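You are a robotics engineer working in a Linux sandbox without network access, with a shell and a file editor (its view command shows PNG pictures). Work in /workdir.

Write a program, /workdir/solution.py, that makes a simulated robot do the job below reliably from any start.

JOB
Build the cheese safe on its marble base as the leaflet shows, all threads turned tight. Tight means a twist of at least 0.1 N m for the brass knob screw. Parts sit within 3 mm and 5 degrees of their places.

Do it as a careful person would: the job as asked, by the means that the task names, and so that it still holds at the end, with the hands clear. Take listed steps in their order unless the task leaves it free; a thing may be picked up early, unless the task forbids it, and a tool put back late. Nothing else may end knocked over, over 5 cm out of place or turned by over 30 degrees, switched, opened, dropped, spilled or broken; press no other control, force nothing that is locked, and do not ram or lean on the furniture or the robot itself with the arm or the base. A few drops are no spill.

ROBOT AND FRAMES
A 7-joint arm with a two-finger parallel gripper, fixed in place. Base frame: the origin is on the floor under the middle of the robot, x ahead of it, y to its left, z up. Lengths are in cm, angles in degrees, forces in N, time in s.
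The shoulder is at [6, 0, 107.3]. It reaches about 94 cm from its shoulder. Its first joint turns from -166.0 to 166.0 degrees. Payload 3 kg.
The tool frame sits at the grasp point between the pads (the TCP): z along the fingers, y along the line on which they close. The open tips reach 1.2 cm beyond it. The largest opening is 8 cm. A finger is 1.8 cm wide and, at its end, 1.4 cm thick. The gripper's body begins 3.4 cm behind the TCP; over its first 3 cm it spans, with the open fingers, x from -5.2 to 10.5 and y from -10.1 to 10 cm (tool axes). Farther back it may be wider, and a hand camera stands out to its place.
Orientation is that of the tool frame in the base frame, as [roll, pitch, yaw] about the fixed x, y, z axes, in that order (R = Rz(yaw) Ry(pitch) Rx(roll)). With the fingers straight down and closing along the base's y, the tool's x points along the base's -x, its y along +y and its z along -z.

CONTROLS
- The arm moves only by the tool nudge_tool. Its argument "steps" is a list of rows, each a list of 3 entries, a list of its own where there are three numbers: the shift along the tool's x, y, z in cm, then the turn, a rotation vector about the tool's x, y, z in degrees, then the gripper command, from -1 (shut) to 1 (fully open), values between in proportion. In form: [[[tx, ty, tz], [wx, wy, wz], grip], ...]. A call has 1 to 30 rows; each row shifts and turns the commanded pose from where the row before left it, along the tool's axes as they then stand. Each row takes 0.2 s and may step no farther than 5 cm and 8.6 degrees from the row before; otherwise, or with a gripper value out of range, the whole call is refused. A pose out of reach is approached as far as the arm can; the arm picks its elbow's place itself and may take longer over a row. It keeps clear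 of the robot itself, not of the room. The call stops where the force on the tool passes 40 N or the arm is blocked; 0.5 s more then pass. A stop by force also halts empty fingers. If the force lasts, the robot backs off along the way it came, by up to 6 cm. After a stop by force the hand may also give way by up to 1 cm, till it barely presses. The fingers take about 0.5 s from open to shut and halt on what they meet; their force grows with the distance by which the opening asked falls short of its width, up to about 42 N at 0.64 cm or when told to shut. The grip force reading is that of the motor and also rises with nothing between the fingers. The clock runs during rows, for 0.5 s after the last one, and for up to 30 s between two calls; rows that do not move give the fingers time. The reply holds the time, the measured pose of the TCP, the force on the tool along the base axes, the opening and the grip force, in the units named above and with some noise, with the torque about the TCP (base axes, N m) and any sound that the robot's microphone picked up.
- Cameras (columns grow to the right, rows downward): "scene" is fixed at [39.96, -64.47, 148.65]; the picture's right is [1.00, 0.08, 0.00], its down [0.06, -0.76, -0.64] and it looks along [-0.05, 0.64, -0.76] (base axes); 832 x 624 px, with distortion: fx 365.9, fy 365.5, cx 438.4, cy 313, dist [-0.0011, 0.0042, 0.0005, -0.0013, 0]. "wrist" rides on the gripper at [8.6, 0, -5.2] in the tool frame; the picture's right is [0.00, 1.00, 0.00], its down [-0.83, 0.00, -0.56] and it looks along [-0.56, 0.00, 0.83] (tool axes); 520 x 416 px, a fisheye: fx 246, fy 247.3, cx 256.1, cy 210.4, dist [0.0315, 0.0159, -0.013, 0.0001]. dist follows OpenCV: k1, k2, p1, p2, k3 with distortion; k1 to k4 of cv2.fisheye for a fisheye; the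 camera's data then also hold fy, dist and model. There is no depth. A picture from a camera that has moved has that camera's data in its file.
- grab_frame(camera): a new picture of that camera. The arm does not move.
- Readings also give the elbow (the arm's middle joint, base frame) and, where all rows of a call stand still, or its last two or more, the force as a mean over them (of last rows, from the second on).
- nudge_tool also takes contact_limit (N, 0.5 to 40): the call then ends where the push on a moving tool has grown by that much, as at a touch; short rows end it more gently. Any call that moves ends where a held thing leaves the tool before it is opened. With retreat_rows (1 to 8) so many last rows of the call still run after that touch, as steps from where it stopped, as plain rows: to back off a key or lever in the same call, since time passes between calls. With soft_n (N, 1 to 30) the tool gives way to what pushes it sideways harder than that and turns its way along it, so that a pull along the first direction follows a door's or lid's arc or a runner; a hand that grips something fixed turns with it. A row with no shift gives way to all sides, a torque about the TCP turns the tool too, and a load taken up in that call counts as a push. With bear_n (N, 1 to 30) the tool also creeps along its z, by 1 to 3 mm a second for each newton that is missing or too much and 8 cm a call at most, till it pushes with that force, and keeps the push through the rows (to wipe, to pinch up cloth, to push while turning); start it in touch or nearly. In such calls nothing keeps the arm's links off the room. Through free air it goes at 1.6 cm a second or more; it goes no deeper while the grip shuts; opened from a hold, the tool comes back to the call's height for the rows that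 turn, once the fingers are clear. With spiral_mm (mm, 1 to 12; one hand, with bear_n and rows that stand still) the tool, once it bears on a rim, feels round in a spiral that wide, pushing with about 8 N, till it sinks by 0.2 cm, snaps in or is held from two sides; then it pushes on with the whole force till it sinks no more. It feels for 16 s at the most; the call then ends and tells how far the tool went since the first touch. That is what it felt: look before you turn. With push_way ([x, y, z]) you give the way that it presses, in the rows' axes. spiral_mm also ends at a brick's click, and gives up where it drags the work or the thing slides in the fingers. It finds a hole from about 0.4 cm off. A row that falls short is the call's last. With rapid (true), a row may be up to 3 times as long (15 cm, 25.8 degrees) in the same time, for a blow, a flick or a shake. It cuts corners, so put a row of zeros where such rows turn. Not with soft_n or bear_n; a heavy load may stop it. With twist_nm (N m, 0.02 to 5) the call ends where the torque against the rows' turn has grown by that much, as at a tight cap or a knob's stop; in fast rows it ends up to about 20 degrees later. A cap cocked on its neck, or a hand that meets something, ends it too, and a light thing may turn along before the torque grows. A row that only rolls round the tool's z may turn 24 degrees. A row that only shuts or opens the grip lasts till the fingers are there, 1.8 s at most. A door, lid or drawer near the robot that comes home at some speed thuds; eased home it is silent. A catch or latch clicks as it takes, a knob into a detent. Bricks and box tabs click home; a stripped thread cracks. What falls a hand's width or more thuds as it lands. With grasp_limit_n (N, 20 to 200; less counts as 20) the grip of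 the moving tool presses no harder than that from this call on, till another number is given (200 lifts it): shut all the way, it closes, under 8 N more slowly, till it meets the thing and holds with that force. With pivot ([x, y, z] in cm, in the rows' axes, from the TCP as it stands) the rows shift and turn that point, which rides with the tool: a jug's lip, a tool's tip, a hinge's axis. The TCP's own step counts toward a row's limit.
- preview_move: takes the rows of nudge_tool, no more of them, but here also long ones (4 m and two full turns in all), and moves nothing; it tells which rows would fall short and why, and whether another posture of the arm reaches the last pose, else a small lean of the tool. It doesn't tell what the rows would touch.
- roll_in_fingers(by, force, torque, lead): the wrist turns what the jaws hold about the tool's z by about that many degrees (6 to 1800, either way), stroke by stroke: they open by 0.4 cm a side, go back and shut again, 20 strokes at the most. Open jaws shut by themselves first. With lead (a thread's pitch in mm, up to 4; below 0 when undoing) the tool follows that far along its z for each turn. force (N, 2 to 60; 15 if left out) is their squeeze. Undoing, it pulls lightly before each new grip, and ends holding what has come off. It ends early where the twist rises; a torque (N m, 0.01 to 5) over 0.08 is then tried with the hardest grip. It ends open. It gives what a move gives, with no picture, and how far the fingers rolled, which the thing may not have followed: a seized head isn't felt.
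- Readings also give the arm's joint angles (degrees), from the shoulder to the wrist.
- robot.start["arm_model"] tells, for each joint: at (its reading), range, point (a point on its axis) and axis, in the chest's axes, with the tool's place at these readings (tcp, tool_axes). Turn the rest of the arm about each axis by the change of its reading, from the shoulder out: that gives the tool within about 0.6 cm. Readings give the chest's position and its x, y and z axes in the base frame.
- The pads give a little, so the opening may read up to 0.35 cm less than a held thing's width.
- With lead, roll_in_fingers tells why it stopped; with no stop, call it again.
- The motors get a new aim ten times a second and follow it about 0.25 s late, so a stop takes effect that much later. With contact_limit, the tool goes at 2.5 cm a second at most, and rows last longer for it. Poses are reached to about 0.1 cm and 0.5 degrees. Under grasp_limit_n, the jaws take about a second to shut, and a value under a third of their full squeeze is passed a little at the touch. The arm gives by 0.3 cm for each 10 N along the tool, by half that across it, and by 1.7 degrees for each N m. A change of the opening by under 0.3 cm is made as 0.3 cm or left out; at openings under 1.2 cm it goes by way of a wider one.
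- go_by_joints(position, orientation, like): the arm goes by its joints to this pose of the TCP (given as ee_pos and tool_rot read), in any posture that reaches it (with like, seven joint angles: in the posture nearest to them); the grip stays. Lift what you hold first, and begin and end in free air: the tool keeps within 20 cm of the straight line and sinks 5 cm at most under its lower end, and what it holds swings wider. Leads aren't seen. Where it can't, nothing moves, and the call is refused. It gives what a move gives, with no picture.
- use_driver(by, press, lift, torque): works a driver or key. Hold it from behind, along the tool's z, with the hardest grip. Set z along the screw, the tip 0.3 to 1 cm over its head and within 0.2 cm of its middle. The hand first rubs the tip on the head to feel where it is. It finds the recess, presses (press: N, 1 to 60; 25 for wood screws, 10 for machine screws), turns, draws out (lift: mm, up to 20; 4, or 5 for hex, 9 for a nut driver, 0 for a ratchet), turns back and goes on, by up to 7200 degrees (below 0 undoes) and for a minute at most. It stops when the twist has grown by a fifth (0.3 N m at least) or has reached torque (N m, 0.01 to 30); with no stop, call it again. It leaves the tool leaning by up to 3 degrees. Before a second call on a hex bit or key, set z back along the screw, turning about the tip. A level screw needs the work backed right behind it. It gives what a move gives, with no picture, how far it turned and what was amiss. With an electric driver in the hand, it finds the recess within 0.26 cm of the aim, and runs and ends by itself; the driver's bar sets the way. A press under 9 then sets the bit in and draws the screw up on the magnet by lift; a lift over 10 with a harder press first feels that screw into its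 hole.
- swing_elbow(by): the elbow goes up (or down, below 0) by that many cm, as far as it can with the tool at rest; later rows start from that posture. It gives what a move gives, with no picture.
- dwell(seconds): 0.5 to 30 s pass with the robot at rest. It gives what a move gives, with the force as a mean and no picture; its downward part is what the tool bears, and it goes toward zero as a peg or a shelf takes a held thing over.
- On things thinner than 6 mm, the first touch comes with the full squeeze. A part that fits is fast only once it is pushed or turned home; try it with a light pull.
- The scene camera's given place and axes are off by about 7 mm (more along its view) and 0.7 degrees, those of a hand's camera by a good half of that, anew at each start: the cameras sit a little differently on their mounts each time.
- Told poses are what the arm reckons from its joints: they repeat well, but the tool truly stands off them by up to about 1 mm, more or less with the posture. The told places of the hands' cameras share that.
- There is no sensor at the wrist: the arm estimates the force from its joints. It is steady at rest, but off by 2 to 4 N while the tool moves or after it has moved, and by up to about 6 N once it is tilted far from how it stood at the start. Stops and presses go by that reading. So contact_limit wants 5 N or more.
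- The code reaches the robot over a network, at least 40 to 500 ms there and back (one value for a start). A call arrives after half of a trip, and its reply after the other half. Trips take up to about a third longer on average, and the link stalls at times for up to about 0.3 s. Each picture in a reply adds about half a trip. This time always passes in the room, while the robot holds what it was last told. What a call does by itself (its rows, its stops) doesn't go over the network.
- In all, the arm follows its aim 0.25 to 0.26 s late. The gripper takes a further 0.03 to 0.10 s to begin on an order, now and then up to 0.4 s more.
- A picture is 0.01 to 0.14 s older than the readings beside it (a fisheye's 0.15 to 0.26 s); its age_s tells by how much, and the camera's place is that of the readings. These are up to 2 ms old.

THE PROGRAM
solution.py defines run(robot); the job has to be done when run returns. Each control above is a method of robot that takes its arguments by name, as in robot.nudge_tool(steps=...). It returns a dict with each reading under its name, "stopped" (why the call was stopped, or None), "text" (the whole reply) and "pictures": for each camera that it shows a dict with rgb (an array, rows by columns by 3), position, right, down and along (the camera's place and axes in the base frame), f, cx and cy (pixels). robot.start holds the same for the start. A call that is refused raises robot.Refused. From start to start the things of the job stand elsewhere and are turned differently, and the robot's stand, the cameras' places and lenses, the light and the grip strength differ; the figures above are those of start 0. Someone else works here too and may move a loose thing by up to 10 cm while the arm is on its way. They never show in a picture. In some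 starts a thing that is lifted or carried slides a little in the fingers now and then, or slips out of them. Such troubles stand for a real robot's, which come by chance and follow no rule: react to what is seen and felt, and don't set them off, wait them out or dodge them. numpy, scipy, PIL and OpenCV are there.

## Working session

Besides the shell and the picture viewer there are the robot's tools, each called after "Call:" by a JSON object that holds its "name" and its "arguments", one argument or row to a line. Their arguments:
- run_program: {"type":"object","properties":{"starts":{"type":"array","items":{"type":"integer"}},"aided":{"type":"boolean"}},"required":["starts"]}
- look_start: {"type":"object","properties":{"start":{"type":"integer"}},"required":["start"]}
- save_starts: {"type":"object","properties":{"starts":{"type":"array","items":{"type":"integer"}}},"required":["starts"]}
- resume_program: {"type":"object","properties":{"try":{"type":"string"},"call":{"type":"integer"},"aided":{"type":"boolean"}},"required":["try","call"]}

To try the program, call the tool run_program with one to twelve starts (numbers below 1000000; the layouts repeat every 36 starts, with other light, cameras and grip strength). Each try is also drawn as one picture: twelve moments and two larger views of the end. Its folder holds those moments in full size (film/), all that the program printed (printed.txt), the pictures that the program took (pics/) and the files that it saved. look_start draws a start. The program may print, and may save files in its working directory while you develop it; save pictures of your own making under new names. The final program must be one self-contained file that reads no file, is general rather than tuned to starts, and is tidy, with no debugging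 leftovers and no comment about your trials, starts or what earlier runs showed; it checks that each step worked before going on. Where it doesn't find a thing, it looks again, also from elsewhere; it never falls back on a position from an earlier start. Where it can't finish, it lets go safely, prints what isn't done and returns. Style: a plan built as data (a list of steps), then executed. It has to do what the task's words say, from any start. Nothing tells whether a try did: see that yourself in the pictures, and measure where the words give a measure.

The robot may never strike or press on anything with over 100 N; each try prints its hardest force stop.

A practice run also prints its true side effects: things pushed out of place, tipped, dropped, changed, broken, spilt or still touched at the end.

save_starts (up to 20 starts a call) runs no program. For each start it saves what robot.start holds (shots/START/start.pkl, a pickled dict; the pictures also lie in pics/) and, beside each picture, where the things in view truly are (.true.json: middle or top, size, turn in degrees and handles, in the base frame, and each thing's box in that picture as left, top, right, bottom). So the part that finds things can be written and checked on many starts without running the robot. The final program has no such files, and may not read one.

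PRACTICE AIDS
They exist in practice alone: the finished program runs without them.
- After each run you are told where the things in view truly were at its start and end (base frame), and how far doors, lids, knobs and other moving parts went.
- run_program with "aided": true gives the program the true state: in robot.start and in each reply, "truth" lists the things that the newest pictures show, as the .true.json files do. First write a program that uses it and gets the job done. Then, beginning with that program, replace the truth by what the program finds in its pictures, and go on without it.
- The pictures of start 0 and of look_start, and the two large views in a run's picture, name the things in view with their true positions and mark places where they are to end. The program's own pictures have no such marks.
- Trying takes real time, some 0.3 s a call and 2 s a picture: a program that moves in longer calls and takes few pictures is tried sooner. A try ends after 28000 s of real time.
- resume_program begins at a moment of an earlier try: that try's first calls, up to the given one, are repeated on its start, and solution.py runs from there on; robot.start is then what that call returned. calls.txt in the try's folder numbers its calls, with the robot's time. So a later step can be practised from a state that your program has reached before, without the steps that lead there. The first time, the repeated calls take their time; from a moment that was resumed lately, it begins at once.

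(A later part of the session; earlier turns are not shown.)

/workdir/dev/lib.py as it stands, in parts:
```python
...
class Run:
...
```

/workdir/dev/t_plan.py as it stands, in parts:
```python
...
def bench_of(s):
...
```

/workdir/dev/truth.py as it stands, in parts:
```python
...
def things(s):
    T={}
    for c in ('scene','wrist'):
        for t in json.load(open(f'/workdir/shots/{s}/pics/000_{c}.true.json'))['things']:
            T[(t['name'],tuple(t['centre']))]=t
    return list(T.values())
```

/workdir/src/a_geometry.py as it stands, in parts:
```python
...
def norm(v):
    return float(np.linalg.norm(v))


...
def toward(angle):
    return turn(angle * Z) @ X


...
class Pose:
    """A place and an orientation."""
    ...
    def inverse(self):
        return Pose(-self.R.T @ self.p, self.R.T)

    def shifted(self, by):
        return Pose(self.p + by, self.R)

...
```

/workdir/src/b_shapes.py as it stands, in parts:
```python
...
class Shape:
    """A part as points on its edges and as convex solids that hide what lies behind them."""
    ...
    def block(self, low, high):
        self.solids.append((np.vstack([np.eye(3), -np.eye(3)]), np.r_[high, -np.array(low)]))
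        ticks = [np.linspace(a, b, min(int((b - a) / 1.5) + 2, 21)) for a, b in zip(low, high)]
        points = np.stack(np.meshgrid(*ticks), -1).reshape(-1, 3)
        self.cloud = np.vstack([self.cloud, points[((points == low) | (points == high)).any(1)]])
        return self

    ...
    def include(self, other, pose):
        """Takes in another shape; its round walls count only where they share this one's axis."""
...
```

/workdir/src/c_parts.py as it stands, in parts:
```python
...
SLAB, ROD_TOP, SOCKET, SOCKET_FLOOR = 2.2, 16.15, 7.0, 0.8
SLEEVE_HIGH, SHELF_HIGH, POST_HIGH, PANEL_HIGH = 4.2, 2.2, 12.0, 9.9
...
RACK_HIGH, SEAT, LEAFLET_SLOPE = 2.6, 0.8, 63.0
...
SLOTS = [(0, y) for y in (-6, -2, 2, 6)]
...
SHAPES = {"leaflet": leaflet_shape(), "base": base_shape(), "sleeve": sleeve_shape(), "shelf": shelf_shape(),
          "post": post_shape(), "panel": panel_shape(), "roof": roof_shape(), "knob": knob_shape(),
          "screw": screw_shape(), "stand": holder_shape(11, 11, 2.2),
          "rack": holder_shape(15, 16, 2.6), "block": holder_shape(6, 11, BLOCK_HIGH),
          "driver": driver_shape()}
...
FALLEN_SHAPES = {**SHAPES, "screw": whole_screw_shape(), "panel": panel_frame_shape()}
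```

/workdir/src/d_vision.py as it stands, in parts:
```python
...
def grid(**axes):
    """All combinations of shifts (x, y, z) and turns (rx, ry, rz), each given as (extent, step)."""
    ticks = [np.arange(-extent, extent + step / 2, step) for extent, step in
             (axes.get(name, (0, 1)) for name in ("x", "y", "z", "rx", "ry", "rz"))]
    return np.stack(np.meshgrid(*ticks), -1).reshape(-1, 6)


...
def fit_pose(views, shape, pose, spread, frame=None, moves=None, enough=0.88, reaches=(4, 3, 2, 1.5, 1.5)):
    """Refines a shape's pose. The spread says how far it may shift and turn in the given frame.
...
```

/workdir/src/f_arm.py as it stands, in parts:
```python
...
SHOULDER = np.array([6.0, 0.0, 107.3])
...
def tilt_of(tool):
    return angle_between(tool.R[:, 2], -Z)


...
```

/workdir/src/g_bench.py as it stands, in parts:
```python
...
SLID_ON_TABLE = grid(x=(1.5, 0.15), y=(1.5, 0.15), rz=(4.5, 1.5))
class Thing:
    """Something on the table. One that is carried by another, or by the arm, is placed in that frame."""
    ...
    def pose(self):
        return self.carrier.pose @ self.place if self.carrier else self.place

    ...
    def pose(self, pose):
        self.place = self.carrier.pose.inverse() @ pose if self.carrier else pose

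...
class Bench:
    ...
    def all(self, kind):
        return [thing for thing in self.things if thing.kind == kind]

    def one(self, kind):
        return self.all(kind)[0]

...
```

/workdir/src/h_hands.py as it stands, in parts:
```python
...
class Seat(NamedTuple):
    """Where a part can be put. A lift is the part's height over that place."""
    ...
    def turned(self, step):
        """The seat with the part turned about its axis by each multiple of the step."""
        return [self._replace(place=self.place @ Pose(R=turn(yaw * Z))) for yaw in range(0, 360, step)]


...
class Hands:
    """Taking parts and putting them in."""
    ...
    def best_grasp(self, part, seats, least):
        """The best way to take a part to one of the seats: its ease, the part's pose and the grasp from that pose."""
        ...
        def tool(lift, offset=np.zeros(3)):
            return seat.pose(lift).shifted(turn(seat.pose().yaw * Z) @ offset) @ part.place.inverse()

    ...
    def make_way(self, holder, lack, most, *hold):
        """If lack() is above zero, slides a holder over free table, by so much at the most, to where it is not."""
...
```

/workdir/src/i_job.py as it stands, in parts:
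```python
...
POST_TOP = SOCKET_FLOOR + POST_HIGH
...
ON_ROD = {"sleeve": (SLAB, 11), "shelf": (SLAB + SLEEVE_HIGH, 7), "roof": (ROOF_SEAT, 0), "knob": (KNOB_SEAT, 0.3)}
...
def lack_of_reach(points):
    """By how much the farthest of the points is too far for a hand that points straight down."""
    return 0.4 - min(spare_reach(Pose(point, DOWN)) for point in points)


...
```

```bash
cd /workdir; cat dev/lib.py dev/dbg.py dev/build.py dev/sub.py; cat dev/t_find.py dev/drops2.py dev/drops.py
```

```text
import glob,pickle,sys
dbg=dbg_truth=dbg_fit=dbg_reply=dbg_step=lambda *a:None
for _f in sorted(glob.glob('/workdir/src/*.py')): exec(compile(open(_f).read(),_f,'exec'))
def tool_of(o): return Pose(o['ee_pos'],Rotation.from_euler('xyz',o['tool_rot'],degrees=True).as_matrix())
def save(name,ims,cols=None):
    cols=cols or len(ims); H=max(i.shape[0] for i in ims);W=max(i.shape[1] for i in ims)
    ims=[cv2.copyMakeBorder(np.clip(i,0,255).astype(np.uint8),0,H-i.shape[0],0,W-i.shape[1],0) for i in ims]
    while len(ims)%cols: ims.append(ims[0]*0)
    cv2.imwrite('/workdir/view/'+name+'.png',np.vstack([np.hstack(ims[i:i+cols]) for i in range(0,len(ims),cols)])[:,:,::-1])
def overlay(v,items,size=500,pad=15,box=None):
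    S=[v.sight(s,p) for s,p in items]; uv=np.vstack([s[1] for s in S]+[np.zeros((0,2))])
    if box is None:
        if len(uv)==0: box=(0,0,520)
        else:
            lo,hi=uv.min(0)-pad,uv.max(0)+pad; w=(hi-lo).max(); c=(lo+hi)/2; box=(c[0]-w/2,c[1]-w/2,w)
    k=size/box[2]; M=np.array([[k,0,-box[0]*k],[0,k,-box[1]*k]])
    im=np.clip(cv2.warpAffine(v.image,M,(size,size),flags=cv2.INTER_CUBIC),0,255).astype(np.uint8).copy()
    for _,u,n,c in S:
        if len(u)==0: continue
        d,st=v.match(u,n,c,1.5)
        for p,dd,s in zip(u,d,st):
            q=(M@np.r_[p,1]*16).astype(int); cv2.circle(im,tuple(int(a) for a in q),22,(0,255,255) if abs(dd)<.8 and s>2.5 else (255,0,0),-1,cv2.LINE_AA,4)
    return im
def rect(v,pose,half,res,step=None):
    g=np.arange(-half,half+1e-9,res); P=pose(g[None,:,None]*X-g[:,None,None]*Y)
    im=np.clip(v.sample(v.project(P),v.image),0,255).astype(np.uint8).copy(); n=len(g)
    if step:
        for a in np.arange(-np.floor(half/step)*step,half,step):
            i=int(round((a+half)/res)); ov=im.copy(); cv2.line(ov,(i,0),(i,n),(255,0,0),1); cv2.line(ov,(0,i),(n,i),(255,0,0),1); w=.25 if abs(a)>1e-6 else .6; im=cv2.addWeighted(im,1-w,ov,w,0)
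    return im
np.set_printoptions(suppress=True,precision=3,linewidth=150)
def S(p,s=1,sy=None): return Pose(p,np.diag([s,s if sy is None else sy,1]))
def views_of(run):
    out=[]; p=pickle.load(open('/workdir/shots/0/start.pkl','rb'))['pictures']['wrist']
    for tag,im,tp,tR,w,mp,mR in pickle.load(open(glob.glob(f'/workdir/runs/{run}*/views.pkl')[0],'rb')):
        v=View(dict(p,rgb=im),Pose(tp,tR),w,Pose(mp,mR)); v.tag=tag; out.append(v)
    return out
def label(im,t):
    im=np.clip(im,0,255).astype(np.uint8).copy(); cv2.putText(im,str(t),(4,14),0,.5,(255,0,0),1,cv2.LINE_AA); return im
class Run:
    def __init__(s,name):
        s.dir=glob.glob(f'/workdir/runs/{name}')[0]; s.rec=pickle.load(open(s.dir+'/rec.pkl','rb')); s.pics=sorted(glob.glob(s.dir+'/pics/*_wrist.png'),key=lambda f:int(f.split('/')[-1].split('_')[0]))
    def shape(s,k):
        sh=Shape(); r,sh.walls,sh.solids=s.rec['shapes'][k]; sh.rows=r.astype(float); return sh
    def view(s,i,mount=None):
        m=s.rec['views'][i]; im=cv2.imread(s.pics[len(s.pics)-len(s.rec['views'])+i])[:,:,::-1]
        v=View(dict(rgb=im,f=m['f'][0],fy=m['f'][1],cx=m['c'][0],cy=m['c'][1],dist=m['dist'][::-1][1:]),Pose(*m['tool']),m['width'],mount or Pose(*s.rec['steps'][-1]['mount'])); v.truth=m['truth']; v.index=i; return v
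    def fit(s,n):
        kind,tag,views,k,p0,R0,p1,R1,q=s.rec['fits'][n]; V=[]
        for i,cp,cR,bl in views:
            v=s.view(i); v.camera=Pose(cp,cR); v.blockers=[(s.shape(kk),Pose(p,R)) for kk,p,R in bl]; V.append(v)
        return V,s.shape(k),Pose(p0,R0),Pose(p1,R1)
    def show(s,n,size=450,**k):
        V,sh,_,p=s.fit(n); return label(overlay(V[0],[(sh,p)],size,**k),f"{s.dir[14:]} fit{n} q{s.rec['fits'][n][-1]:.2f}")
class FakeArm:
    pose=aim=Pose([40,30,100],DOWN); width=opening=8.0
def world(run,name):
    """A Hands object with the world model of a run at a step"""
    R=Run(run); st=[s for s in R.rec['steps'] if s['name'].startswith(name)][-1]; arm=FakeArm(); arm.mount=Pose(*st['mount']); b=Bench(arm); b.table_z,b.table_tint,b.table_top=st['table']
    b.things=[Thing(k,Pose(*p)) for k,p,_ in st['things']]
    for t,(_,_,c) in zip(b.things,st['things']): t.carrier=None if c is None else arm if c<0 else b.things[c]
    return R,b,Hands(b)
def explain(h,tool,opening,others):
    gaps={}
    for t in h.bench.standing():
        c=clearance(tool,opening,t.pose(t.shape.cloud))
        if c<2: gaps[t.kind]=round(min(c,gaps.get(t.kind,9)),2)
    return 'reach %.2f room %.2f roll %.0f tip %.2f'%(spare_reach(tool),room_over(tool,opening,h.bench.table_z),spare_roll(tool),h.tip_gap(tool,opening,others)),{k:float(v) for k,v in gaps.items()}


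import pickle, time, atexit
np.set_printoptions(suppress=True, precision=2, linewidth=200)
_SKIP=('clock','ee_pos','tool_rot','wrist_force','torque','width','grasp_force','joint angles','elbow','chest position','chest axes','mean force','stopped')
_LOG=open('trace.txt','w'); _REC=dict(views=[],fits=[],steps=[],shapes={}); _N=[0]
_NAMES={'marble base':'base','beech spacer sleeve':'sleeve','round cheese shelf':'shelf','grooved post':'post','gauze panel':'panel','green safe roof':'roof','white china knob':'knob','brass knob screw':'screw','post holder':'stand','panel holder':'rack','screwdriver holder':'block','cross screwdriver':'driver'}
def dbg(*a): print(*[round(float(x),2) if isinstance(x,(float,np.floating)) else tuple(round(float(y),2) for y in x) if isinstance(x,tuple) else x for x in a],file=_LOG,flush=True)
def dbg_reply(o):
    _REC.setdefault('arm',[]).append((_N[0],o['ee_pos'],o['tool_rot'],o['elbow'],o['joint angles']))
    dbg('  .',_N[0],o['clock'],o['ee_pos'],o['tool_rot'],o.get('mean force',o['wrist_force']),'E%s J%s'%(o['elbow'],o['joint angles']) if 0 else '',o['width'],(o['stopped'] or '')[:90],*[l[:200] for l in o['text'].split('\n') if l.split(':')[0] not in _SKIP and not l.startswith(('joints allow','stopped in row','truth'))])
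def dbg_fit(kind,views,shape,pose,fit,tag=''):
    dbg('   fit',len(_REC['fits']),tag,kind,[v.index for v in views],'q%.2f'%fit.quality,'n%d'%fit.count,np.r_[fit.pose.p-pose.p,turn_of(fit.pose.R@pose.R.T)],'|',fit.pose.p,fit.pose.yaw,_truth(kind,fit.pose,views[-1]))
    _REC['fits'].append((kind,tag,[(v.index,v.camera.p,v.camera.R,[(_key(s),p.p,p.R) for s,p in v.blockers]) for v in views],_key(shape),pose.p,pose.R,fit.pose.p,fit.pose.R,fit.quality))
def _key(s):
    k=hash((s.rows.round(2).tobytes(),len(s.solids),len(s.walls))); _REC['shapes'].setdefault(k,(s.rows.astype(np.float32),s.walls,s.solids)); return k
def _truth(kind,pose,v):
    T=[t for t in v.truth if _NAMES.get(t['name'])==kind]
    if not T: return ''
    mid=pose([0,0,SHAPES[kind].cloud[:,2].max()/2]); t=min(T,key=lambda t:norm(t['centre']-mid))
    return f"T {mid-t['centre']} {wrap(pose.yaw-t['yaw']):.0f} tilt {t['tilt']}"
def dbg_step(job,name):
    dbg('STEP',name,'call',_N[0],'cpu %.0f'%time.process_time()); b=job.bench; P=lambda p:None if p is None else (p.p,p.R)
    _REC['steps'].append(dict(name=name,call=_N[0],mount=P(job.arm.mount),told=P(job.arm.told_mount),opening=job.arm.opening,table=(b.table_z,b.table_tint,b.table_top),
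        things=[(t.kind,P(t.place),-1 if t.carrier is job.arm else b.things.index(t.carrier) if t.carrier else None) for t in b.things],
        extra=[(t.lost,t.fallen,None if t.colours is None else (np.flatnonzero(t.colours>1e-6).astype(np.int32),t.colours[t.colours>1e-6]),t.home and (b.things.index(t.home.carrier),P(t.home.place),t.home.mouth,t.home.drop)) for t in b.things] if name.startswith(('tighten','put the screwd','push')) else [], was=P(job.block_was)))
_picture=Arm.picture
def _pic(self):
    v=_picture(self); v.index=len(_REC['views']); v.truth=_LAST[0].get('truth',[])
    _REC['views'].append(dict(call=_N[0],tool=(v.tool.p,v.tool.R),width=self.width,f=v.focal,c=v.centre,dist=v.distortion,truth=v.truth)); dbg('   view',v.index,'call',_N[0]); return v
Arm.picture=_pic; _LAST=[None]
_SEEN={}
def _watch(o):
    for t in o.get('truth',[]):
        k=_NAMES.get(t['name'],t['name'])
        if k in('post','panel'): continue
        c=np.array(t['centre']); old=_SEEN.get(k); _SEEN[k]=(c,_N[0])
        if old is not None and norm(c-old[0])>1 and abs(c[2]-old[0][2])<.3 and c[2]<(83 if k=='base' else 77): dbg('MOVED',k,old[0],'->',c,'calls',old[1],_N[0])
def dbg_truth(kind):
    dbg('TRUTH',kind,[(t['centre'],t['yaw'],t['tilt']) for t in _LAST[0].get('truth',[]) if _NAMES.get(t['name'])==kind and (kind not in('post','panel') or t['tilt']>3 or abs(t['centre'][2]-80.8)>.3 and kind=='post' or kind=='panel' and min(abs(t['centre'][2]-z) for z in (79.7,81.1))>.3)])
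class _Robot:
    def __init__(s,r): s._r=r; s.start=r.start; s.Refused=r.Refused
    def __getattr__(s,n):
        def call(**k):
            _N[0]+=1; _LAST[0]=getattr(s._r,n)(**k); _watch(_LAST[0]); return _LAST[0]
        return call
_run=run
RESUME=None
def run(robot):
    robot=_Robot(robot)
    try:
        if RESUME:
            folder,name=RESUME; st=[s for s in pickle.load(open(f'/workdir/runs/{folder}/rec.pkl','rb'))['steps'] if s['name']==name][-1] if isinstance(folder,str) else folder
            _N[0]=st['call']; robot.start=dict(robot.start); robot.start['pictures']=robot.grab_frame(camera='wrist')['pictures']
            init=Job.__init__
            def restore(job,r):
                init(job,r); b=job.bench; job.arm.mount=Pose(*st['mount']); job.arm.told_mount=Pose(*st['told']); job.arm.opening=st['opening']; b.table_z,b.table_tint,b.table_top=st['table']
                b.things=[Thing(k,Pose(*p)) for k,p,_ in st['things']]
                for t,(_,_,c) in zip(b.things,st['things']): t.carrier=None if c is None else job.arm if c<0 else b.things[c]
                for t,(l,f,c,h) in zip(b.things,st.get('extra',[])):
                    t.lost,t.fallen=l,f; t.home=h and Seat(b.things[h[0]],Pose(*h[1]),h[2],h[3])
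                    if c: t.colours=np.zeros(np.prod(BINS),np.float32); t.colours[c[0]]=c[1]
                job.block_was=st.get('was') and Pose(*st['was'])
                if job.hands.held: job.hands.goals=job.hands.rests(job.hands.held)
                job.base=b.one('base'); job.views=None; job.arm.picture()
            Job.__init__=restore; del PLAN[:[p[0] for p in PLAN].index(name)]
        _run(robot)
    finally:
        dbg('END cpu %.0f'%time.process_time()); pickle.dump(_REC,open('rec.pkl','wb'))
"""build.py [final] | [resume RUN 'step name'] | [tail files]"""
import glob,sys,re,pickle
s=''.join(open(f).read() for f in sorted(glob.glob('/workdir/src/*.py')))
a=sys.argv[1:]
if a[:1]==['final']:
    s=''.join(l for l in s.splitlines(True) if not re.match(r'\s*dbg\w*\(',l))
else:
    s+=open('/workdir/dev/dbg.py').read()
    if a[:1]==['resume']:
        import numpy as np
        folder=glob.glob(f'/workdir/runs/{a[1]}*')[0]; st=[x for x in pickle.load(open(folder+'/rec.pkl','rb'))['steps'] if x['name'].startswith(a[2])][-1]
        s+=f"\nRESUME=(pickle.loads({pickle.dumps(st)!r}),{st['name']!r})\n"; print('resume',folder.split('workdir/')[1],'call',st['call']); a=a[3:]
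    for f in a: s+=open(f).read()
open('/workdir/solution.py','w').write(s); compile(s,'solution.py','exec')
def sub(f,a,b,n=1):
    f=f if '/' in f else __import__('glob').glob('/workdir/src/'+f+'*')[0]
    s=open(f).read(); assert s.count(a)>=1,(f,a); open(f,'w').write(s.replace(a,b,n))
def between(f,a,b,new):
    f=f if '/' in f else __import__('glob').glob('/workdir/src/'+f+'*')[0]
    s=open(f).read(); i=s.index(a); j=s.index(b,i) if b else len(s); open(f,'w').write(s[:i]+new+s[j:])
exec(open('/workdir/dev/drops2.py').read())
import time
ims=[]; LOG=[]
def dbg(*a): LOG.append(a)
for r,k,c,b,part,V,P,cache in each(sys.argv[1].split(',')):
    t0=time.time(); sh=FALLEN_SHAPES[k]; f=c['fell'].p; tz=b.table_z; LOG.clear()
    G=b.guesses(part,V,(f[0]-22,f[1]-22,tz+.3),(f[0]+22,f[1]+22,tz+19),7)
    L=sorted(LOG,key=lambda a:-a[2][0]); E=[norm(g(sh.middle)-c['truth']['centre']) for _,g in G]
    if min(E)<1.2: g=G[int(np.argmin(E))][1]; pickle.dump((g.p,g.R),open(cache,'wb'))
    print(r[9:],k,' | '.join('%.2f(s%.2f q%.2f m%.1f) e%.1f'%(*l[2],e) for l,e in zip(L,E)),'tilt %.0f/%d'%(G[0][1].lean,c['truth']['tilt']),'t%.0f'%(time.time()-t0),flush=True)
    v=max(V,key=lambda v:len(v.sight(sh,G[0][1])[0]))
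    ims+=[label(overlay(v,[(sh,G[0][1])],200),r[9:])]
save('found_'+sys.argv[1].split(',')[0],ims,7)
exec(open('/workdir/dev/drops.py').read())
def each(kinds):
  for r in RUNS:
    R,C=cases(r); known={}
    for k,c in C.items():
        st=c['step']; b=Bench('arm'); b.table_z,b.table_tint,b.table_top=st['table']; tz=b.table_z
        T=[Thing(kk,Pose(*p)) for kk,p,_ in st['things']]
        for t,(_,_,cc) in zip(T,st['things']): t.carrier=None if cc is None or cc<0 else T[cc]
        b.things=T
        for t in T:
            if t.carrier is None and t.kind in known: t.lost=known[t.kind] is None; t.place=known[t.kind] or t.place
        known[k]=None
        if not c['truth'] or c['truth']['centre'][2]<70: continue
        cache=f'/tmp/found_{r}_{k}.pkl'
        if glob.glob(cache): known[k]=Pose(*pickle.load(open(cache,'rb')))
        if k not in kinds: continue
        part=[t for t in T if t.kind==k and t.carrier is None][0]
        V=[R.view(j) for j in c['idx']]; i,p,Rm=c['portrait']
        part.place=Pose(p,Rm); P=[R.view(i-1),R.view(i)]; b.learn_colours(part,P); part.place=c['fell']; part.lost=True
        yield r,k,c,b,part,V,P,cache
exec(open('/workdir/dev/lib.py').read())
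NAMES={'marble base':'base','beech spacer sleeve':'sleeve','round cheese shelf':'shelf','grooved post':'post','gauze panel':'panel','green safe roof':'roof','white china knob':'knob','brass knob screw':'screw','post holder':'stand','panel holder':'rack','screwdriver holder':'block','cross screwdriver':'driver'}
def cases(run):
    R=Run(run); st=R.rec['steps']; out={}
    for i,s in enumerate(st):
        if not s['name'].startswith('look'): continue
        k=s['name'][5:]; end=st[i+1]['call'] if i+1<len(st) else 1e9
        idx=[j for j,v in enumerate(R.rec['views']) if s['call']<v['call']<=end]
        loose=[t for t in s['things'] if t[0]==k and t[2] is None]
        if not idx or not loose or k not in R.rec['portrait']: continue
        held=[Pose(*t[1]) for t in s['things'] if t[0]==k and t[2] not in(None,-1)]
        T=[t for j in idx for t in R.rec['views'][j]['truth'] if NAMES.get(t['name'])==k]
        if k in('post','panel'):
            car=[Pose(*s['things'][t[2]][1])@Pose(*t[1]) for t in s['things'] if t[0]==k and t[2] is not None]
            T=[t for t in T if min(norm(np.array(t['centre'][:2])-c.p[:2]) for c in car)>1.5 or t['tilt']>20 and k=='post']
        out[k]=dict(step=s,idx=idx,truth=T[0] if T else None,fell=Pose(*loose[0][1]),portrait=R.rec['portrait'][k])
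    return R,out
RUNS=[d.split('/')[-1] for d in sorted(glob.glob('/workdir/runs/027*'))]
def crop(R,c,half=None,size=260):
    p=np.array(c['truth']['centre']); V=[R.view(j) for j in c['idx']]
    v=max(V,key=lambda v:v.shows(p[None])[0]*100-norm(v.camera.p-p)); uv=v.project(p); w=2*half*246/norm(v.camera.p-p)
    return overlay(v,[],size,box=(uv[0]-w/2,uv[1]-w/2,w))
```

```bash
cd /workdir; cat dev/e6.py dev/e5lib.py dev/t_plan.py; grep -n "def table_top" -A22 src/e_search.py; grep -n "^def \|^class \|    def " src/e_search.py
```

```text
L=9.9
def experiment(job):
    arm,b,h=job.arm,job.bench,job.hands
    p=[t for t in b.all('panel') if t.carrier is None][0]; p.fallen=True; others=b.surroundings(p); rack=b.one('rack')
    print('in rack frame',rack.pose.inverse()(p.pose(p.shape.middle)),p.pose.yaw-rack.pose.yaw)
    poses=[turned_about_middle(p.shape,p.pose,R) for R in [np.eye(3)]+SYMMETRIES['panel']]; best=[]
    for pose in poses:
        if pose.R[2,1]<0: continue
        for x in np.arange(-5,5.1,1):
            for yaw in (0,180):
                for s in (30,40):
                    tools=[]
                    for t in np.linspace(0,90-s-15,12):
                        P=pose@Pose((0,-.3,0))@Pose(R=turn(-t*X))@Pose((0,.3,0)); c=P([x,-.3,L]); R=(pose.R@turn(-(90-s)*X))@pointing(yaw); side=-np.sign((R[:,1])[2])
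                        tools.append(Pose(c-R@[0,3*side,TIP-1.0],R))
                    best.append((h.ease(tools[:1]+tools[5::6],6,others),x,yaw,s,tools,pose))
    best.sort(key=lambda e:-e[0]+.02*abs(e[1])); print([(round(float(e[0]),2),)+e[1:4] for e in best[:6]]); _,x,yaw,s,tools,pose=best[0]
    arm.grip(6); out=pose.R[:,2]; b.fly(tools[0].shifted(1.2*out)); arm.creep(tools[0].shifted(1.2*out)); tp(job,'beside'); arm.creep(tools[0]); tp(job,'under')
    arm.follow(tools[:6],pressing=True); tp(job,'half'); arm.follow(tools[6:],pressing=True); tp(job,'up'); arm.grip(0); c,_=tp(job,'shut'); print('middle in tool',arm.pose.inverse()(c))
    arm.lift(4); c,_=tp(job,'lifted'); print('middle in tool',arm.pose.inverse()(c))
PLAN[:]=[(RESUME[1],experiment),('end',lambda j:None)]
def tp(job,show=''):
    job.arm.picture(); t=min([t for t in _LAST[0]['truth'] if t['name']=='gauze panel'],key=lambda t:norm(np.array(t['centre'])-job.arm.pose.p))
    if show: print(show,t['centre'],t['yaw'],t['tilt'],'w',job.arm.width)
    return np.array(t['centre']),t['yaw']
def force(job): return np.round(job.robot.dwell(seconds=.6)['wrist_force'],1)
__name__='x'
exec(open('/workdir/dev/layouts.py').read())
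import time
LOG=[]
def dbg(*a): LOG.append(a)
def bench_of(s):
    T=layout(s); b=Bench(FakeArm()); b.table_z=74.; 
    for k in LOOKS:
        if k in T: p=Pose.upright([*T[k][0].p[:2],74],T[k][0].yaw)
        elif k=='stand' and len(T.get('post',[]))==4: p=Pose.upright([*np.mean([q.p[:2] for q in T['post']],0),74],T['post'][0].yaw)
        elif k=='rack' and len(T.get('panel',[]))==4: p=Pose.upright([*np.mean([q.p[:2] for q in T['panel']],0),74],T['panel'][0].yaw)
        elif k=='block' and 'driver' in T:
            d=T['driver'][0].p; p=Pose.upright([*d[:2],74],azimuth(d)-90)@Pose([0,-3,0])
        else: continue
        if k=='leaflet': p=p@Pose([0,-9.3,0])
        if k=='block' and norm(p((0,3,0))-SHOULDER)<norm(p((0,-3,0))-SHOULDER): p=p@Pose(R=turn(180*Z))
        t=Thing(k,p); b.things+=[t]+[Thing(q,Pose(at),t) for q,at in CONTENTS.get(k,[])]
    return b
if len(sys.argv)>1:
  for s in eval(sys.argv[1]):
    b=bench_of(s); h=Hands(b); out=[]; t0=time.time()
    if not b.all('base'): print(s,'no base'); continue
    base=b.one('base')
    def go(part,seats):
        LOG.clear(); e,_,g=h.best_grasp(part,seats,-3)
        if not g: out.append(f'{part.kind} NONE')
        elif e<.33 or tilt_of(g)>16: out.append(f'{part.kind} e{e:.2f} t{tilt_of(g):.0f}')
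        part.place,part.carrier=seats[0].place,base
    for k in ('sleeve','shelf','post','panel','roof','knob','screw'):
        if not b.all(k): out.append('?'+k[:3]); continue
        if k in ON_ROD: z,d=ON_ROD[k]; go(b.one(k),Seat(base,Pose(z*Z),ROD_TOP-z,d).turned(90 if k=='roof' else 30))
        elif k=='screw': go(b.one(k),Seat(base,Pose(16.1*Z),.9,.4).turned(30))
        else:
            for i,p in enumerate(sorted(b.all(k),key=lambda p:norm(p.pose.p-SHOULDER))):
                x,y=CORNERS[i]
                if k=='post': go(p,[Seat(base,Pose.upright((x,y,.8),heading((-x,-y))-45),1.4)])
                else: go(p,Seat(base,Pose.upright(7*toward(90*i+90)+2.2*Z,90*i),10.6,3).turned(180))
    print(s,'; '.join(out),'(%.0fs)'%(time.time()-t0),flush=True)
147:    def table_top(self):
148-        """The corners of the largest stretch of table."""
149-        wood = cv2.morphologyEx((self.layer("table", 0) > 0.5).astype(np.uint8), cv2.MORPH_OPEN, np.ones((7, 7)))
150-        wood = cv2.morphologyEx(wood, cv2.MORPH_CLOSE, np.ones((21, 21)))
151-        outline = max(cv2.findContours(wood, cv2.RETR_EXTERNAL, cv2.CHAIN_APPROX_SIMPLE)[0], key=cv2.contourArea)
152-        return self.low + CELL * cv2.convexHull(outline)[:, 0]
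153-
154-
155-def spots_in_reach(nearest, z):
156-    return np.array([around(r, a, z) for r in range(nearest, 92, 2) for a in np.arange(-30, 100, 1.5)])
157-
158-
159-def table_height_of(views):
160-    """The level at which the views agree best in their colours."""
161-    images = [tints(cv2.GaussianBlur(view.image, (0, 0), 2)) * np.float32([0.3, 1, 1]) for view in views]
162-    level = spots_in_reach(46, 0)
163-
164-    def discord(z):
165-        points = level + z * Z
166-        seen = np.array([view.shows(points) & (unit(view.camera.p - points)[:, 2] > 0.55) for view in views])
167-        samples = np.array([view.sample(view.project(points)[None], image)[0]
168-                            for view, image in zip(views, images)])
169-        count = np.maximum(seen.sum(0), 1)
6:def tints(rgb):
12:def materials(view, table_tint):
16:    def ramp(value, low, high):
30:def patch(outer, inner=0.0, at=((0, 0),)):
35:    def within(size):
43:def leaflet_looks():
80:class Chart:
83:    def __init__(self, views, table_tint, table_z, low, high):
92:    def layer(self, material, height):
108:    def scores(self, looks, yaw):
124:    def candidates(self, looks, yaws, allowed, count):
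139:    def within(self, points, margin=0.0):
147:    def table_top(self):
155:def spots_in_reach(nearest, z):
159:def table_height_of(views):
164:    def discord(z):
176:def table_tint_of(views, z):
```

```bash
cd /workdir; for s in 4 10 7; do echo == $s; awk '/STEP bring the panels/,/STEP slide in panel 2/' runs/029_start$s/trace.txt | grep -v '^  \.' | cut -c1-170 | head -14; done
```

```text
== 4
STEP bring the panels within reach call 185 cpu 32
make way rack [-2.41 -0.65  0.  ] 1.25 -0.8
slide rack [-2.41 -0.65  0.  ] 0.85 0.0
   view 54 call 189
   fit 86  rack [54] q0.79 n452 [ 0.01  0.01 -0.01  0.    0.   -0.04] | [68.85 42.83 74.  ] 140.11 T [-0.05  0.03  0.  ] -180 tilt 0
MOVED rack [68.9 42.8 75.3] -> [66.8 42.2 75.3] calls 192 193
   view 55 call 197
   fit 87  rack [55] q0.57 n451 [-0.12 -0.44  0.    0.    0.   -0.14] | [66.34 41.74 74.02] 139.97 T [-0.46 -0.46  0.02] 180 tilt 0
find again rack
   view 56 call 199
   view 57 call 201
   view 58 call 203
   fit 88  rack [57, 58, 56] q0.47 n1275 [ 0.06 -0.01  0.    0.    0.   -0.19] | [66.31 41.74 74.01] 139.92 T [-0.49 -0.46  0.01] 180 tilt 0
   fit 89  rack [57, 56, 58] q0.43 n1249 [-0.11  0.04  0.    0.    0.   -0.31] | [68.89 44.79 74.01] 139.8 T [2.09 2.59 0.01] 180 tilt 0
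== 10
STEP bring the panels within reach call 196 cpu 29
make way rack [-2.83 -2.83  0.  ] -1.19 -0.22
slide rack [-2.83 -2.83  0.  ] 0.64 0.0
   view 57 call 200
   fit 93  rack [57] q0.75 n451 [ 0.   -0.01 -0.03  0.    0.   -0.07] | [64.03 52.45 73.99] 145.63 T [-0.07  0.05 -0.01] 180 tilt 0
MOVED rack [64.1 52.4 75.3] -> [61.6 49.7 75.3] calls 203 204
   view 58 call 208
   fit 94  rack [58] q0.49 n451 [-0.03 -0.35 -0.01  0.    0.   -0.29] | [61.17 49.28 74.01] 145.34 T [-0.43 -0.42  0.01] -180 tilt 0
find again rack
   view 59 call 210
   view 60 call 212
   view 61 call 214
   fit 95  rack [60, 61, 59] q0.51 n1272 [ 0.35  0.52  0.    0.    0.   -0.33] | [61.6  49.77 74.01] 145.3 T [0.   0.07 0.01] -180 tilt 0
   fit 96  rack [60, 59, 61] q0.39 n1301 [ 1.65 -0.4   0.    0.    0.   -0.2 ] | [60.4  50.6  74.01] 145.43 T [-1.2   0.9   0.01] -180 tilt 0
== 7
STEP bring the panels within reach call 189 cpu 32
make way rack [-1.5 -2.6  0. ] 1.2 -0.6
slide rack [-1.5 -2.6  0. ] 0.82 0.0
   view 55 call 193
   fit 87  rack [55] q0.80 n451 [ 0.03  0.02 -0.02  0.    0.   -0.22] | [66.59 46.72 73.99] 128.87 T [-0.01  0.02 -0.01] 180 tilt 0
MOVED rack [66.6 46.7 75.3] -> [65.3 44.7 75.3] calls 196 197
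   view 56 call 201
   fit 88  rack [56] q0.70 n450 [0.35 0.6  0.01 0.   0.   0.54] | [65.33 44.71 74.02] 129.41 T [0.03 0.01 0.02] -180 tilt 0
STEP slide in panel 1 call 201 cpu 33
grasp panel yaw 180.0 tilt 0.0 (1.0, 0.0, 0.0) [0.  0.  9.8] to base 0.0
   view 57 call 204
   fit 89  rack [57] q0.68 n451 [-0.01  0.    0.01  0.    0.    0.17] | [65.32 44.71 74.03] 129.58 T [0.02 0.01 0.03] -179 tilt 0
   view 58 call 206
   fit 90  rack [58] q0.68 n410 [ 0.03 -0.03  0.    0.    0.   -0.15] | [65.35 44.68 74.02] 129.43 T [ 0.05 -0.02  0.02] -180 tilt 0
```

```bash
cd /workdir; cat > dev/t_rack.py <<'E'
exec(open('/workdir/dev/drops.py').read())
for d in sorted(glob.glob('/workdir/runs/029*'))+sorted(glob.glob('/workdir/runs/02[56]*')):
    if not glob.glob(d+'/rec.pkl'): continue
    R=Run(d.split('/')[-1]); out=[]
    for n,f in enumerate(R.rec['fits']):
        if f[0]!='rack' or len(f[2])!=1: continue
        V,sh,p0,p1=R.fit(n); v=V[0]; T=[t for t in v.truth if t['name']=='panel holder']
        if not T: continue
        s=Shape().include(SHAPES['rack'],Pose()); s.solids=sh.solids
        fit=fit_pose(V,s,p0,(.3,.3,.04,0,0,.9),moves=SLID_ON_TABLE,enough=.74)
        out.append('%.2f/%.2f e%.2f/%.2f'%(f[-1],fit.quality,norm((p1.p-T[0]['centre'])[:2]),norm((fit.pose.p-T[0]['centre'])[:2])))
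    print(d[14:],' | '.join(out[:7]))
E
python3 dev/t_rack.py
```

```text
029_start10 0.75/1.00 e0.09/0.09 | 0.49/0.98 e0.60/0.11 | 0.49/1.00 e0.61/0.09 | 0.47/0.97 e0.60/0.10 | 0.48/0.97 e0.62/0.12 | 0.51/0.98 e0.59/0.11 | 0.52/1.00 e0.05/0.05
029_start12 
029_start28 
029_start29 0.75/0.99 e0.03/0.02 | 0.76/0.89 e0.07/0.06 | 0.84/1.00 e0.06/0.06 | 0.82/0.89 e0.09/0.06 | 0.89/0.98 e0.06/0.07 | 0.92/0.91 e0.10/0.11 | 1.00/0.99 e0.04/0.07
029_start4 0.79/1.00 e0.06/0.08 | 0.57/0.95 e0.65/0.04 | 0.56/0.92 e0.61/0.07 | 0.51/0.86 e0.63/0.06 | 0.55/0.92 e0.64/0.07 | 0.54/0.93 e0.66/0.09 | 0.54/0.97 e0.64/0.07
029_start6 
029_start7 0.80/1.00 e0.03/0.04 | 0.70/0.77 e0.03/0.76 | 0.68/0.93 e0.02/0.02 | 0.68/0.92 e0.05/0.04 | 0.85/1.00 e0.06/0.00 | 0.90/0.95 e0.09/0.05 | 0.88/0.99 e0.06/0.04
029_start8 
025_start0 0.78/1.00 e0.03/0.04 | 0.73/0.97 e0.02/0.03 | 0.84/1.00 e0.05/0.05 | 0.77/0.94 e0.04/0.04 | 0.84/1.00 e0.03/0.03 | 0.90/0.95 e0.03/0.02 | 0.97/1.00 e0.03/0.03
025_start12 0.76/0.97 e0.05/0.06 | 0.74/0.97 e0.07/0.08 | 0.83/1.00 e0.06/0.08 | 0.83/0.99 e0.07/0.08 | 0.89/0.98 e0.05/0.06 | 0.93/1.00 e0.08/0.10 | 0.87/0.82 e0.15/0.16
025_start2 0.73/0.99 e0.08/0.09 | 0.72/0.95 e0.07/0.06 | 0.86/1.00 e0.05/0.03 | 0.88/0.95 e0.06/0.03 | 0.86/1.00 e0.05/0.02 | 0.85/0.96 e0.09/0.06 | 0.96/1.00 e0.03/0.02
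025_start4 0.79/0.96 e0.07/0.08 | 0.77/0.88 e0.07/0.08 | 0.78/0.97 e0.08/0.09 | 0.74/0.97 e0.06/0.06 | 0.84/0.99 e0.09/0.09 | 0.83/1.00 e0.10/0.09 | 0.85/1.00 e0.11/0.10
025_start5 0.70/0.99 e0.05/0.05 | 0.68/0.98 e0.07/0.06 | 0.80/1.00 e0.03/0.01 | 0.83/0.97 e0.06/0.03 | 0.86/1.00 e0.04/0.04 | 0.90/0.97 e0.07/0.02 | 0.99/0.99 e0.04/0.05
025_start6 0.73/1.00 e0.12/0.12 | 0.74/0.97 e0.13/0.14 | 0.83/1.00 e0.11/0.11 | 0.79/0.90 e0.09/0.11 | 0.87/1.00 e0.08/0.07 | 0.92/0.97 e0.12/0.12 | 0.88/0.82 e0.04/0.04
025_start8 
025_start9 0.76/0.97 e0.09/0.09 | 0.71/0.89 e0.05/0.05 | 0.82/1.00 e0.08/0.10 | 0.85/0.94 e0.05/0.08 | 0.89/1.00 e0.09/0.10 | 0.93/1.00 e0.05/0.08 | 0.97/0.97 e0.05/0.07
026_start0 
```

```bash
cd /workdir; cat > dev/t_rack2.py <<'E'
exec(open('/workdir/dev/drops.py').read())
G=grid(rx=(5,.25))
for d in ['029_start7','029_start4','029_start10','025_start0','029_start29']:
    R=Run(d); out=[]; F=[n for n,f in enumerate(R.rec['fits']) if f[0]=='rack' and len(f[2])==1]
    for n in F[1:5]:
        V,sh,p0,p1=R.fit(n); v=V[0]; T=[t for t in v.truth if t['name']=='gauze panel' and abs(t['centre'][2]-79.75)<.3]
        s=Shape().include(SHAPES['rack'],Pose()); s.solids=sh.solids
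        rack=fit_pose(V,s,p0,(.3,.3,.04,0,0,.9),moves=SLID_ON_TABLE,enough=.85).pose
        P=[rack@Pose((x,y,SEAT)) for x,y in SLOTS]; P=[p for p in P if any(norm(p.p[:2]-t['centre'][:2])<1 for t in T)]
        p=min(P,key=lambda p:norm(p.p[:2]-v.tool.p[:2])); v.blockers=v.blockers+[(SHAPES['rack'],rack)]+[(SHAPES['panel'],q) for q in P if q is not p]
        t=min(T,key=lambda t:norm(p.p[:2]-t['centre'][:2])); o=''
        for k,shape in(('plain',SHAPES['panel']),('frame',FALLEN_SHAPES['panel'])):
            f=fit_pose(V,shape,p,(.15,.03,.02,1,0,.3),moves=G); e=p.R.T@(f.pose(4.95*Z)-t['centre'])
            o+=' %s q%.2f n%d lean %.1f/%d e%.2f,%.2f'%(k,f.quality,f.count,f.pose.lean,t['tilt'],e[0],e[1])
        print(d,n,'h%.0f'%(v.tool.p[2]-74),o)
E
python3 dev/t_rack2.py
```

```text
029_start7 88 h25  plain q0.60 n87 lean 2.3/3 e0.12,-0.00 frame q0.44 n82 lean 2.3/3 e0.07,-0.01
029_start7 89 h25  plain q0.79 n87 lean 2.5/3 e0.05,-0.02 frame q0.35 n82 lean 2.4/3 e0.04,-0.02
029_start7 90 h15  plain q0.84 n87 lean 2.4/3 e0.13,-0.02 frame q0.38 n82 lean 2.4/3 e-0.03,-0.02
029_start7 96 h25  plain q0.96 n83 lean 0.3/0 e0.09,-0.02 frame q0.63 n75 lean 0.4/0 e0.05,-0.02
029_start4 87 h25  plain q0.87 n87 lean 2.9/3 e-0.05,0.01 frame q0.37 n82 lean 2.9/3 e-0.06,0.01
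029_start4 94 h25  plain q0.85 n87 lean 2.9/3 e-0.06,-0.02 frame q0.40 n82 lean 3.0/3 e-0.06,-0.03
029_start4 101 h25  plain q0.86 n87 lean 2.9/3 e-0.03,-0.01 frame q0.39 n82 lean 2.9/3 e-0.03,-0.01
029_start4 108 h25  plain q0.85 n87 lean 2.9/3 e-0.03,-0.00 frame q0.44 n82 lean 3.1/3 e-0.05,-0.01
029_start10 94 h25  plain q0.96 n83 lean 0.1/0 e-0.08,0.04 frame q0.62 n77 lean 0.1/0 e0.01,0.04
029_start10 101 h25  plain q0.98 n86 lean 0.1/0 e-0.07,0.05 frame q0.69 n74 lean 0.1/0 e-0.01,0.05
029_start10 108 h25  plain q0.98 n83 lean 0.1/0 e-0.10,0.04 frame q0.62 n79 lean 0.1/0 e-0.02,0.04
029_start10 115 h25  plain q0.98 n88 lean 0.1/0 e-0.07,0.05 frame q0.66 n80 lean 0.1/0 e-0.00,0.05
025_start0 88 h15  plain q0.94 n87 lean 0.1/0 e0.06,0.02 frame q0.66 n82 lean 0.0/0 e0.06,0.02
025_start0 94 h25  plain q0.97 n88 lean 0.0/0 e-0.04,0.03 frame q0.64 n80 lean 0.1/0 e-0.06,0.03
025_start0 95 h15  plain q0.94 n87 lean 0.1/0 e-0.07,-0.03 frame q0.65 n82 lean 0.1/0 e-0.06,-0.04
025_start0 101 h25  plain q0.92 n88 lean 0.1/0 e0.04,0.01 frame q0.65 n83 lean 0.1/0 e0.02,0.00
029_start29 91 h15  plain q0.98 n87 lean 0.0/0 e-0.05,0.02 frame q0.66 n82 lean 0.0/0 e-0.04,0.02
029_start29 97 h25  plain q0.99 n88 lean 0.0/0 e0.05,-0.02 frame q0.64 n83 lean 0.0/0 e0.05,-0.02
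029_start29 98 h15  plain q0.89 n87 lean 0.1/0 e0.04,-0.01 frame q0.61 n82 lean 0.1/0 e0.02,-0.01
029_start29 104 h25  plain q0.98 n87 lean 0.1/0 e-0.01,-0.07 frame q0.68 n77 lean 0.0/0 e-0.02,-0.07
```

```bash
cd /workdir; cat > dev/t_knob.py <<'E'
import sys; A=sys.argv[1:]; sys.argv=sys.argv[:1]
exec(open('/workdir/dev/t_plan.py').read())
for s in range(36):
    b=bench_of(s); h=Hands(b)
    if not b.all('base') or not b.all('knob'): print(s,'?'); continue
    base,knob=b.one('base'),b.one('knob'); b.table_top=np.array([(-50,-100),(200,-100),(200,200),(-50,200.)])
    over = [SOCKET * toward(yaw) + (POST_TOP + PANEL_HIGH + 0.5) * Z for yaw in range(0, 360, 90)]
    sh=[0]
    def slide(holder,shift,*a): holder.pose=holder.pose.shifted(shift); sh[0]=shift
    h.slide=slide
    b.things=[t for t in b.things if t.kind not in('sleeve','shelf')]
    h.make_way(base,lambda: lack_of_reach(base.pose(over)),14)
    gap=norm(np.maximum(np.abs(base.pose.inverse()(knob.pose.p)[:2])-9.2,0))
    if gap>11: continue
    b.things=[t for t in b.things if t.kind not in('post','panel','roof')]
    t=Thing('base',Pose(),base); t.shape=Shape().block((-8.1,-8.1,0),(8.1,8.1,12.2)).block((-9,-9,12.2),(9,9,13.4)); b.things.append(t)
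    z,d=ON_ROD['knob']; e,_,g=h.best_grasp(knob,Seat(base,Pose(z*Z),ROD_TOP-z,d).turned(30),-3)
    print(s,'shift',sh[0],'gap %.1f ease %.2f tilt %.0f'%(gap,e,tilt_of(g)),'r %.0f base r %.0f'%(norm((knob.pose.p-SHOULDER)[:2]),norm((base.pose.p-SHOULDER)[:2])),flush=True)
E
python3 dev/t_knob.py
```

```text
2 shift 0 gap 10.0 ease 0.94 tilt 10 r 80 base r 65
3 shift 0 gap 6.2 ease 1.00 tilt 10 r 53 base r 70
8 shift 0 gap 9.0 ease 1.00 tilt 0 r 53 base r 57
9 shift 0 gap 5.4 ease 1.00 tilt 10 r 71 base r 56
14 shift 0 gap 5.2 ease 1.00 tilt 10 r 50 base r 64
17 shift 0 gap 5.2 ease 1.00 tilt 10 r 46 base r 61
21 shift 0 gap 8.3 ease 1.00 tilt 0 r 45 base r 53
22 shift 0 gap 7.8 ease 1.00 tilt 0 r 50 base r 57
24 shift 0 gap 7.0 ease 1.00 tilt 0 r 56 base r 68
27 shift 0 gap 6.2 ease 1.00 tilt 10 r 33 base r 48
28 shift 0 gap 9.8 ease 1.00 tilt 0 r 44 base r 59
29 shift [-6.736 -3.889  0.   ] gap 2.0 ease -0.40 tilt 15 r 61 base r 72
30 shift 0 gap 6.2 ease 1.00 tilt 10 r 48 base r 61
34 shift 0 gap 5.6 ease 1.00 tilt 10 r 41 base r 56
```

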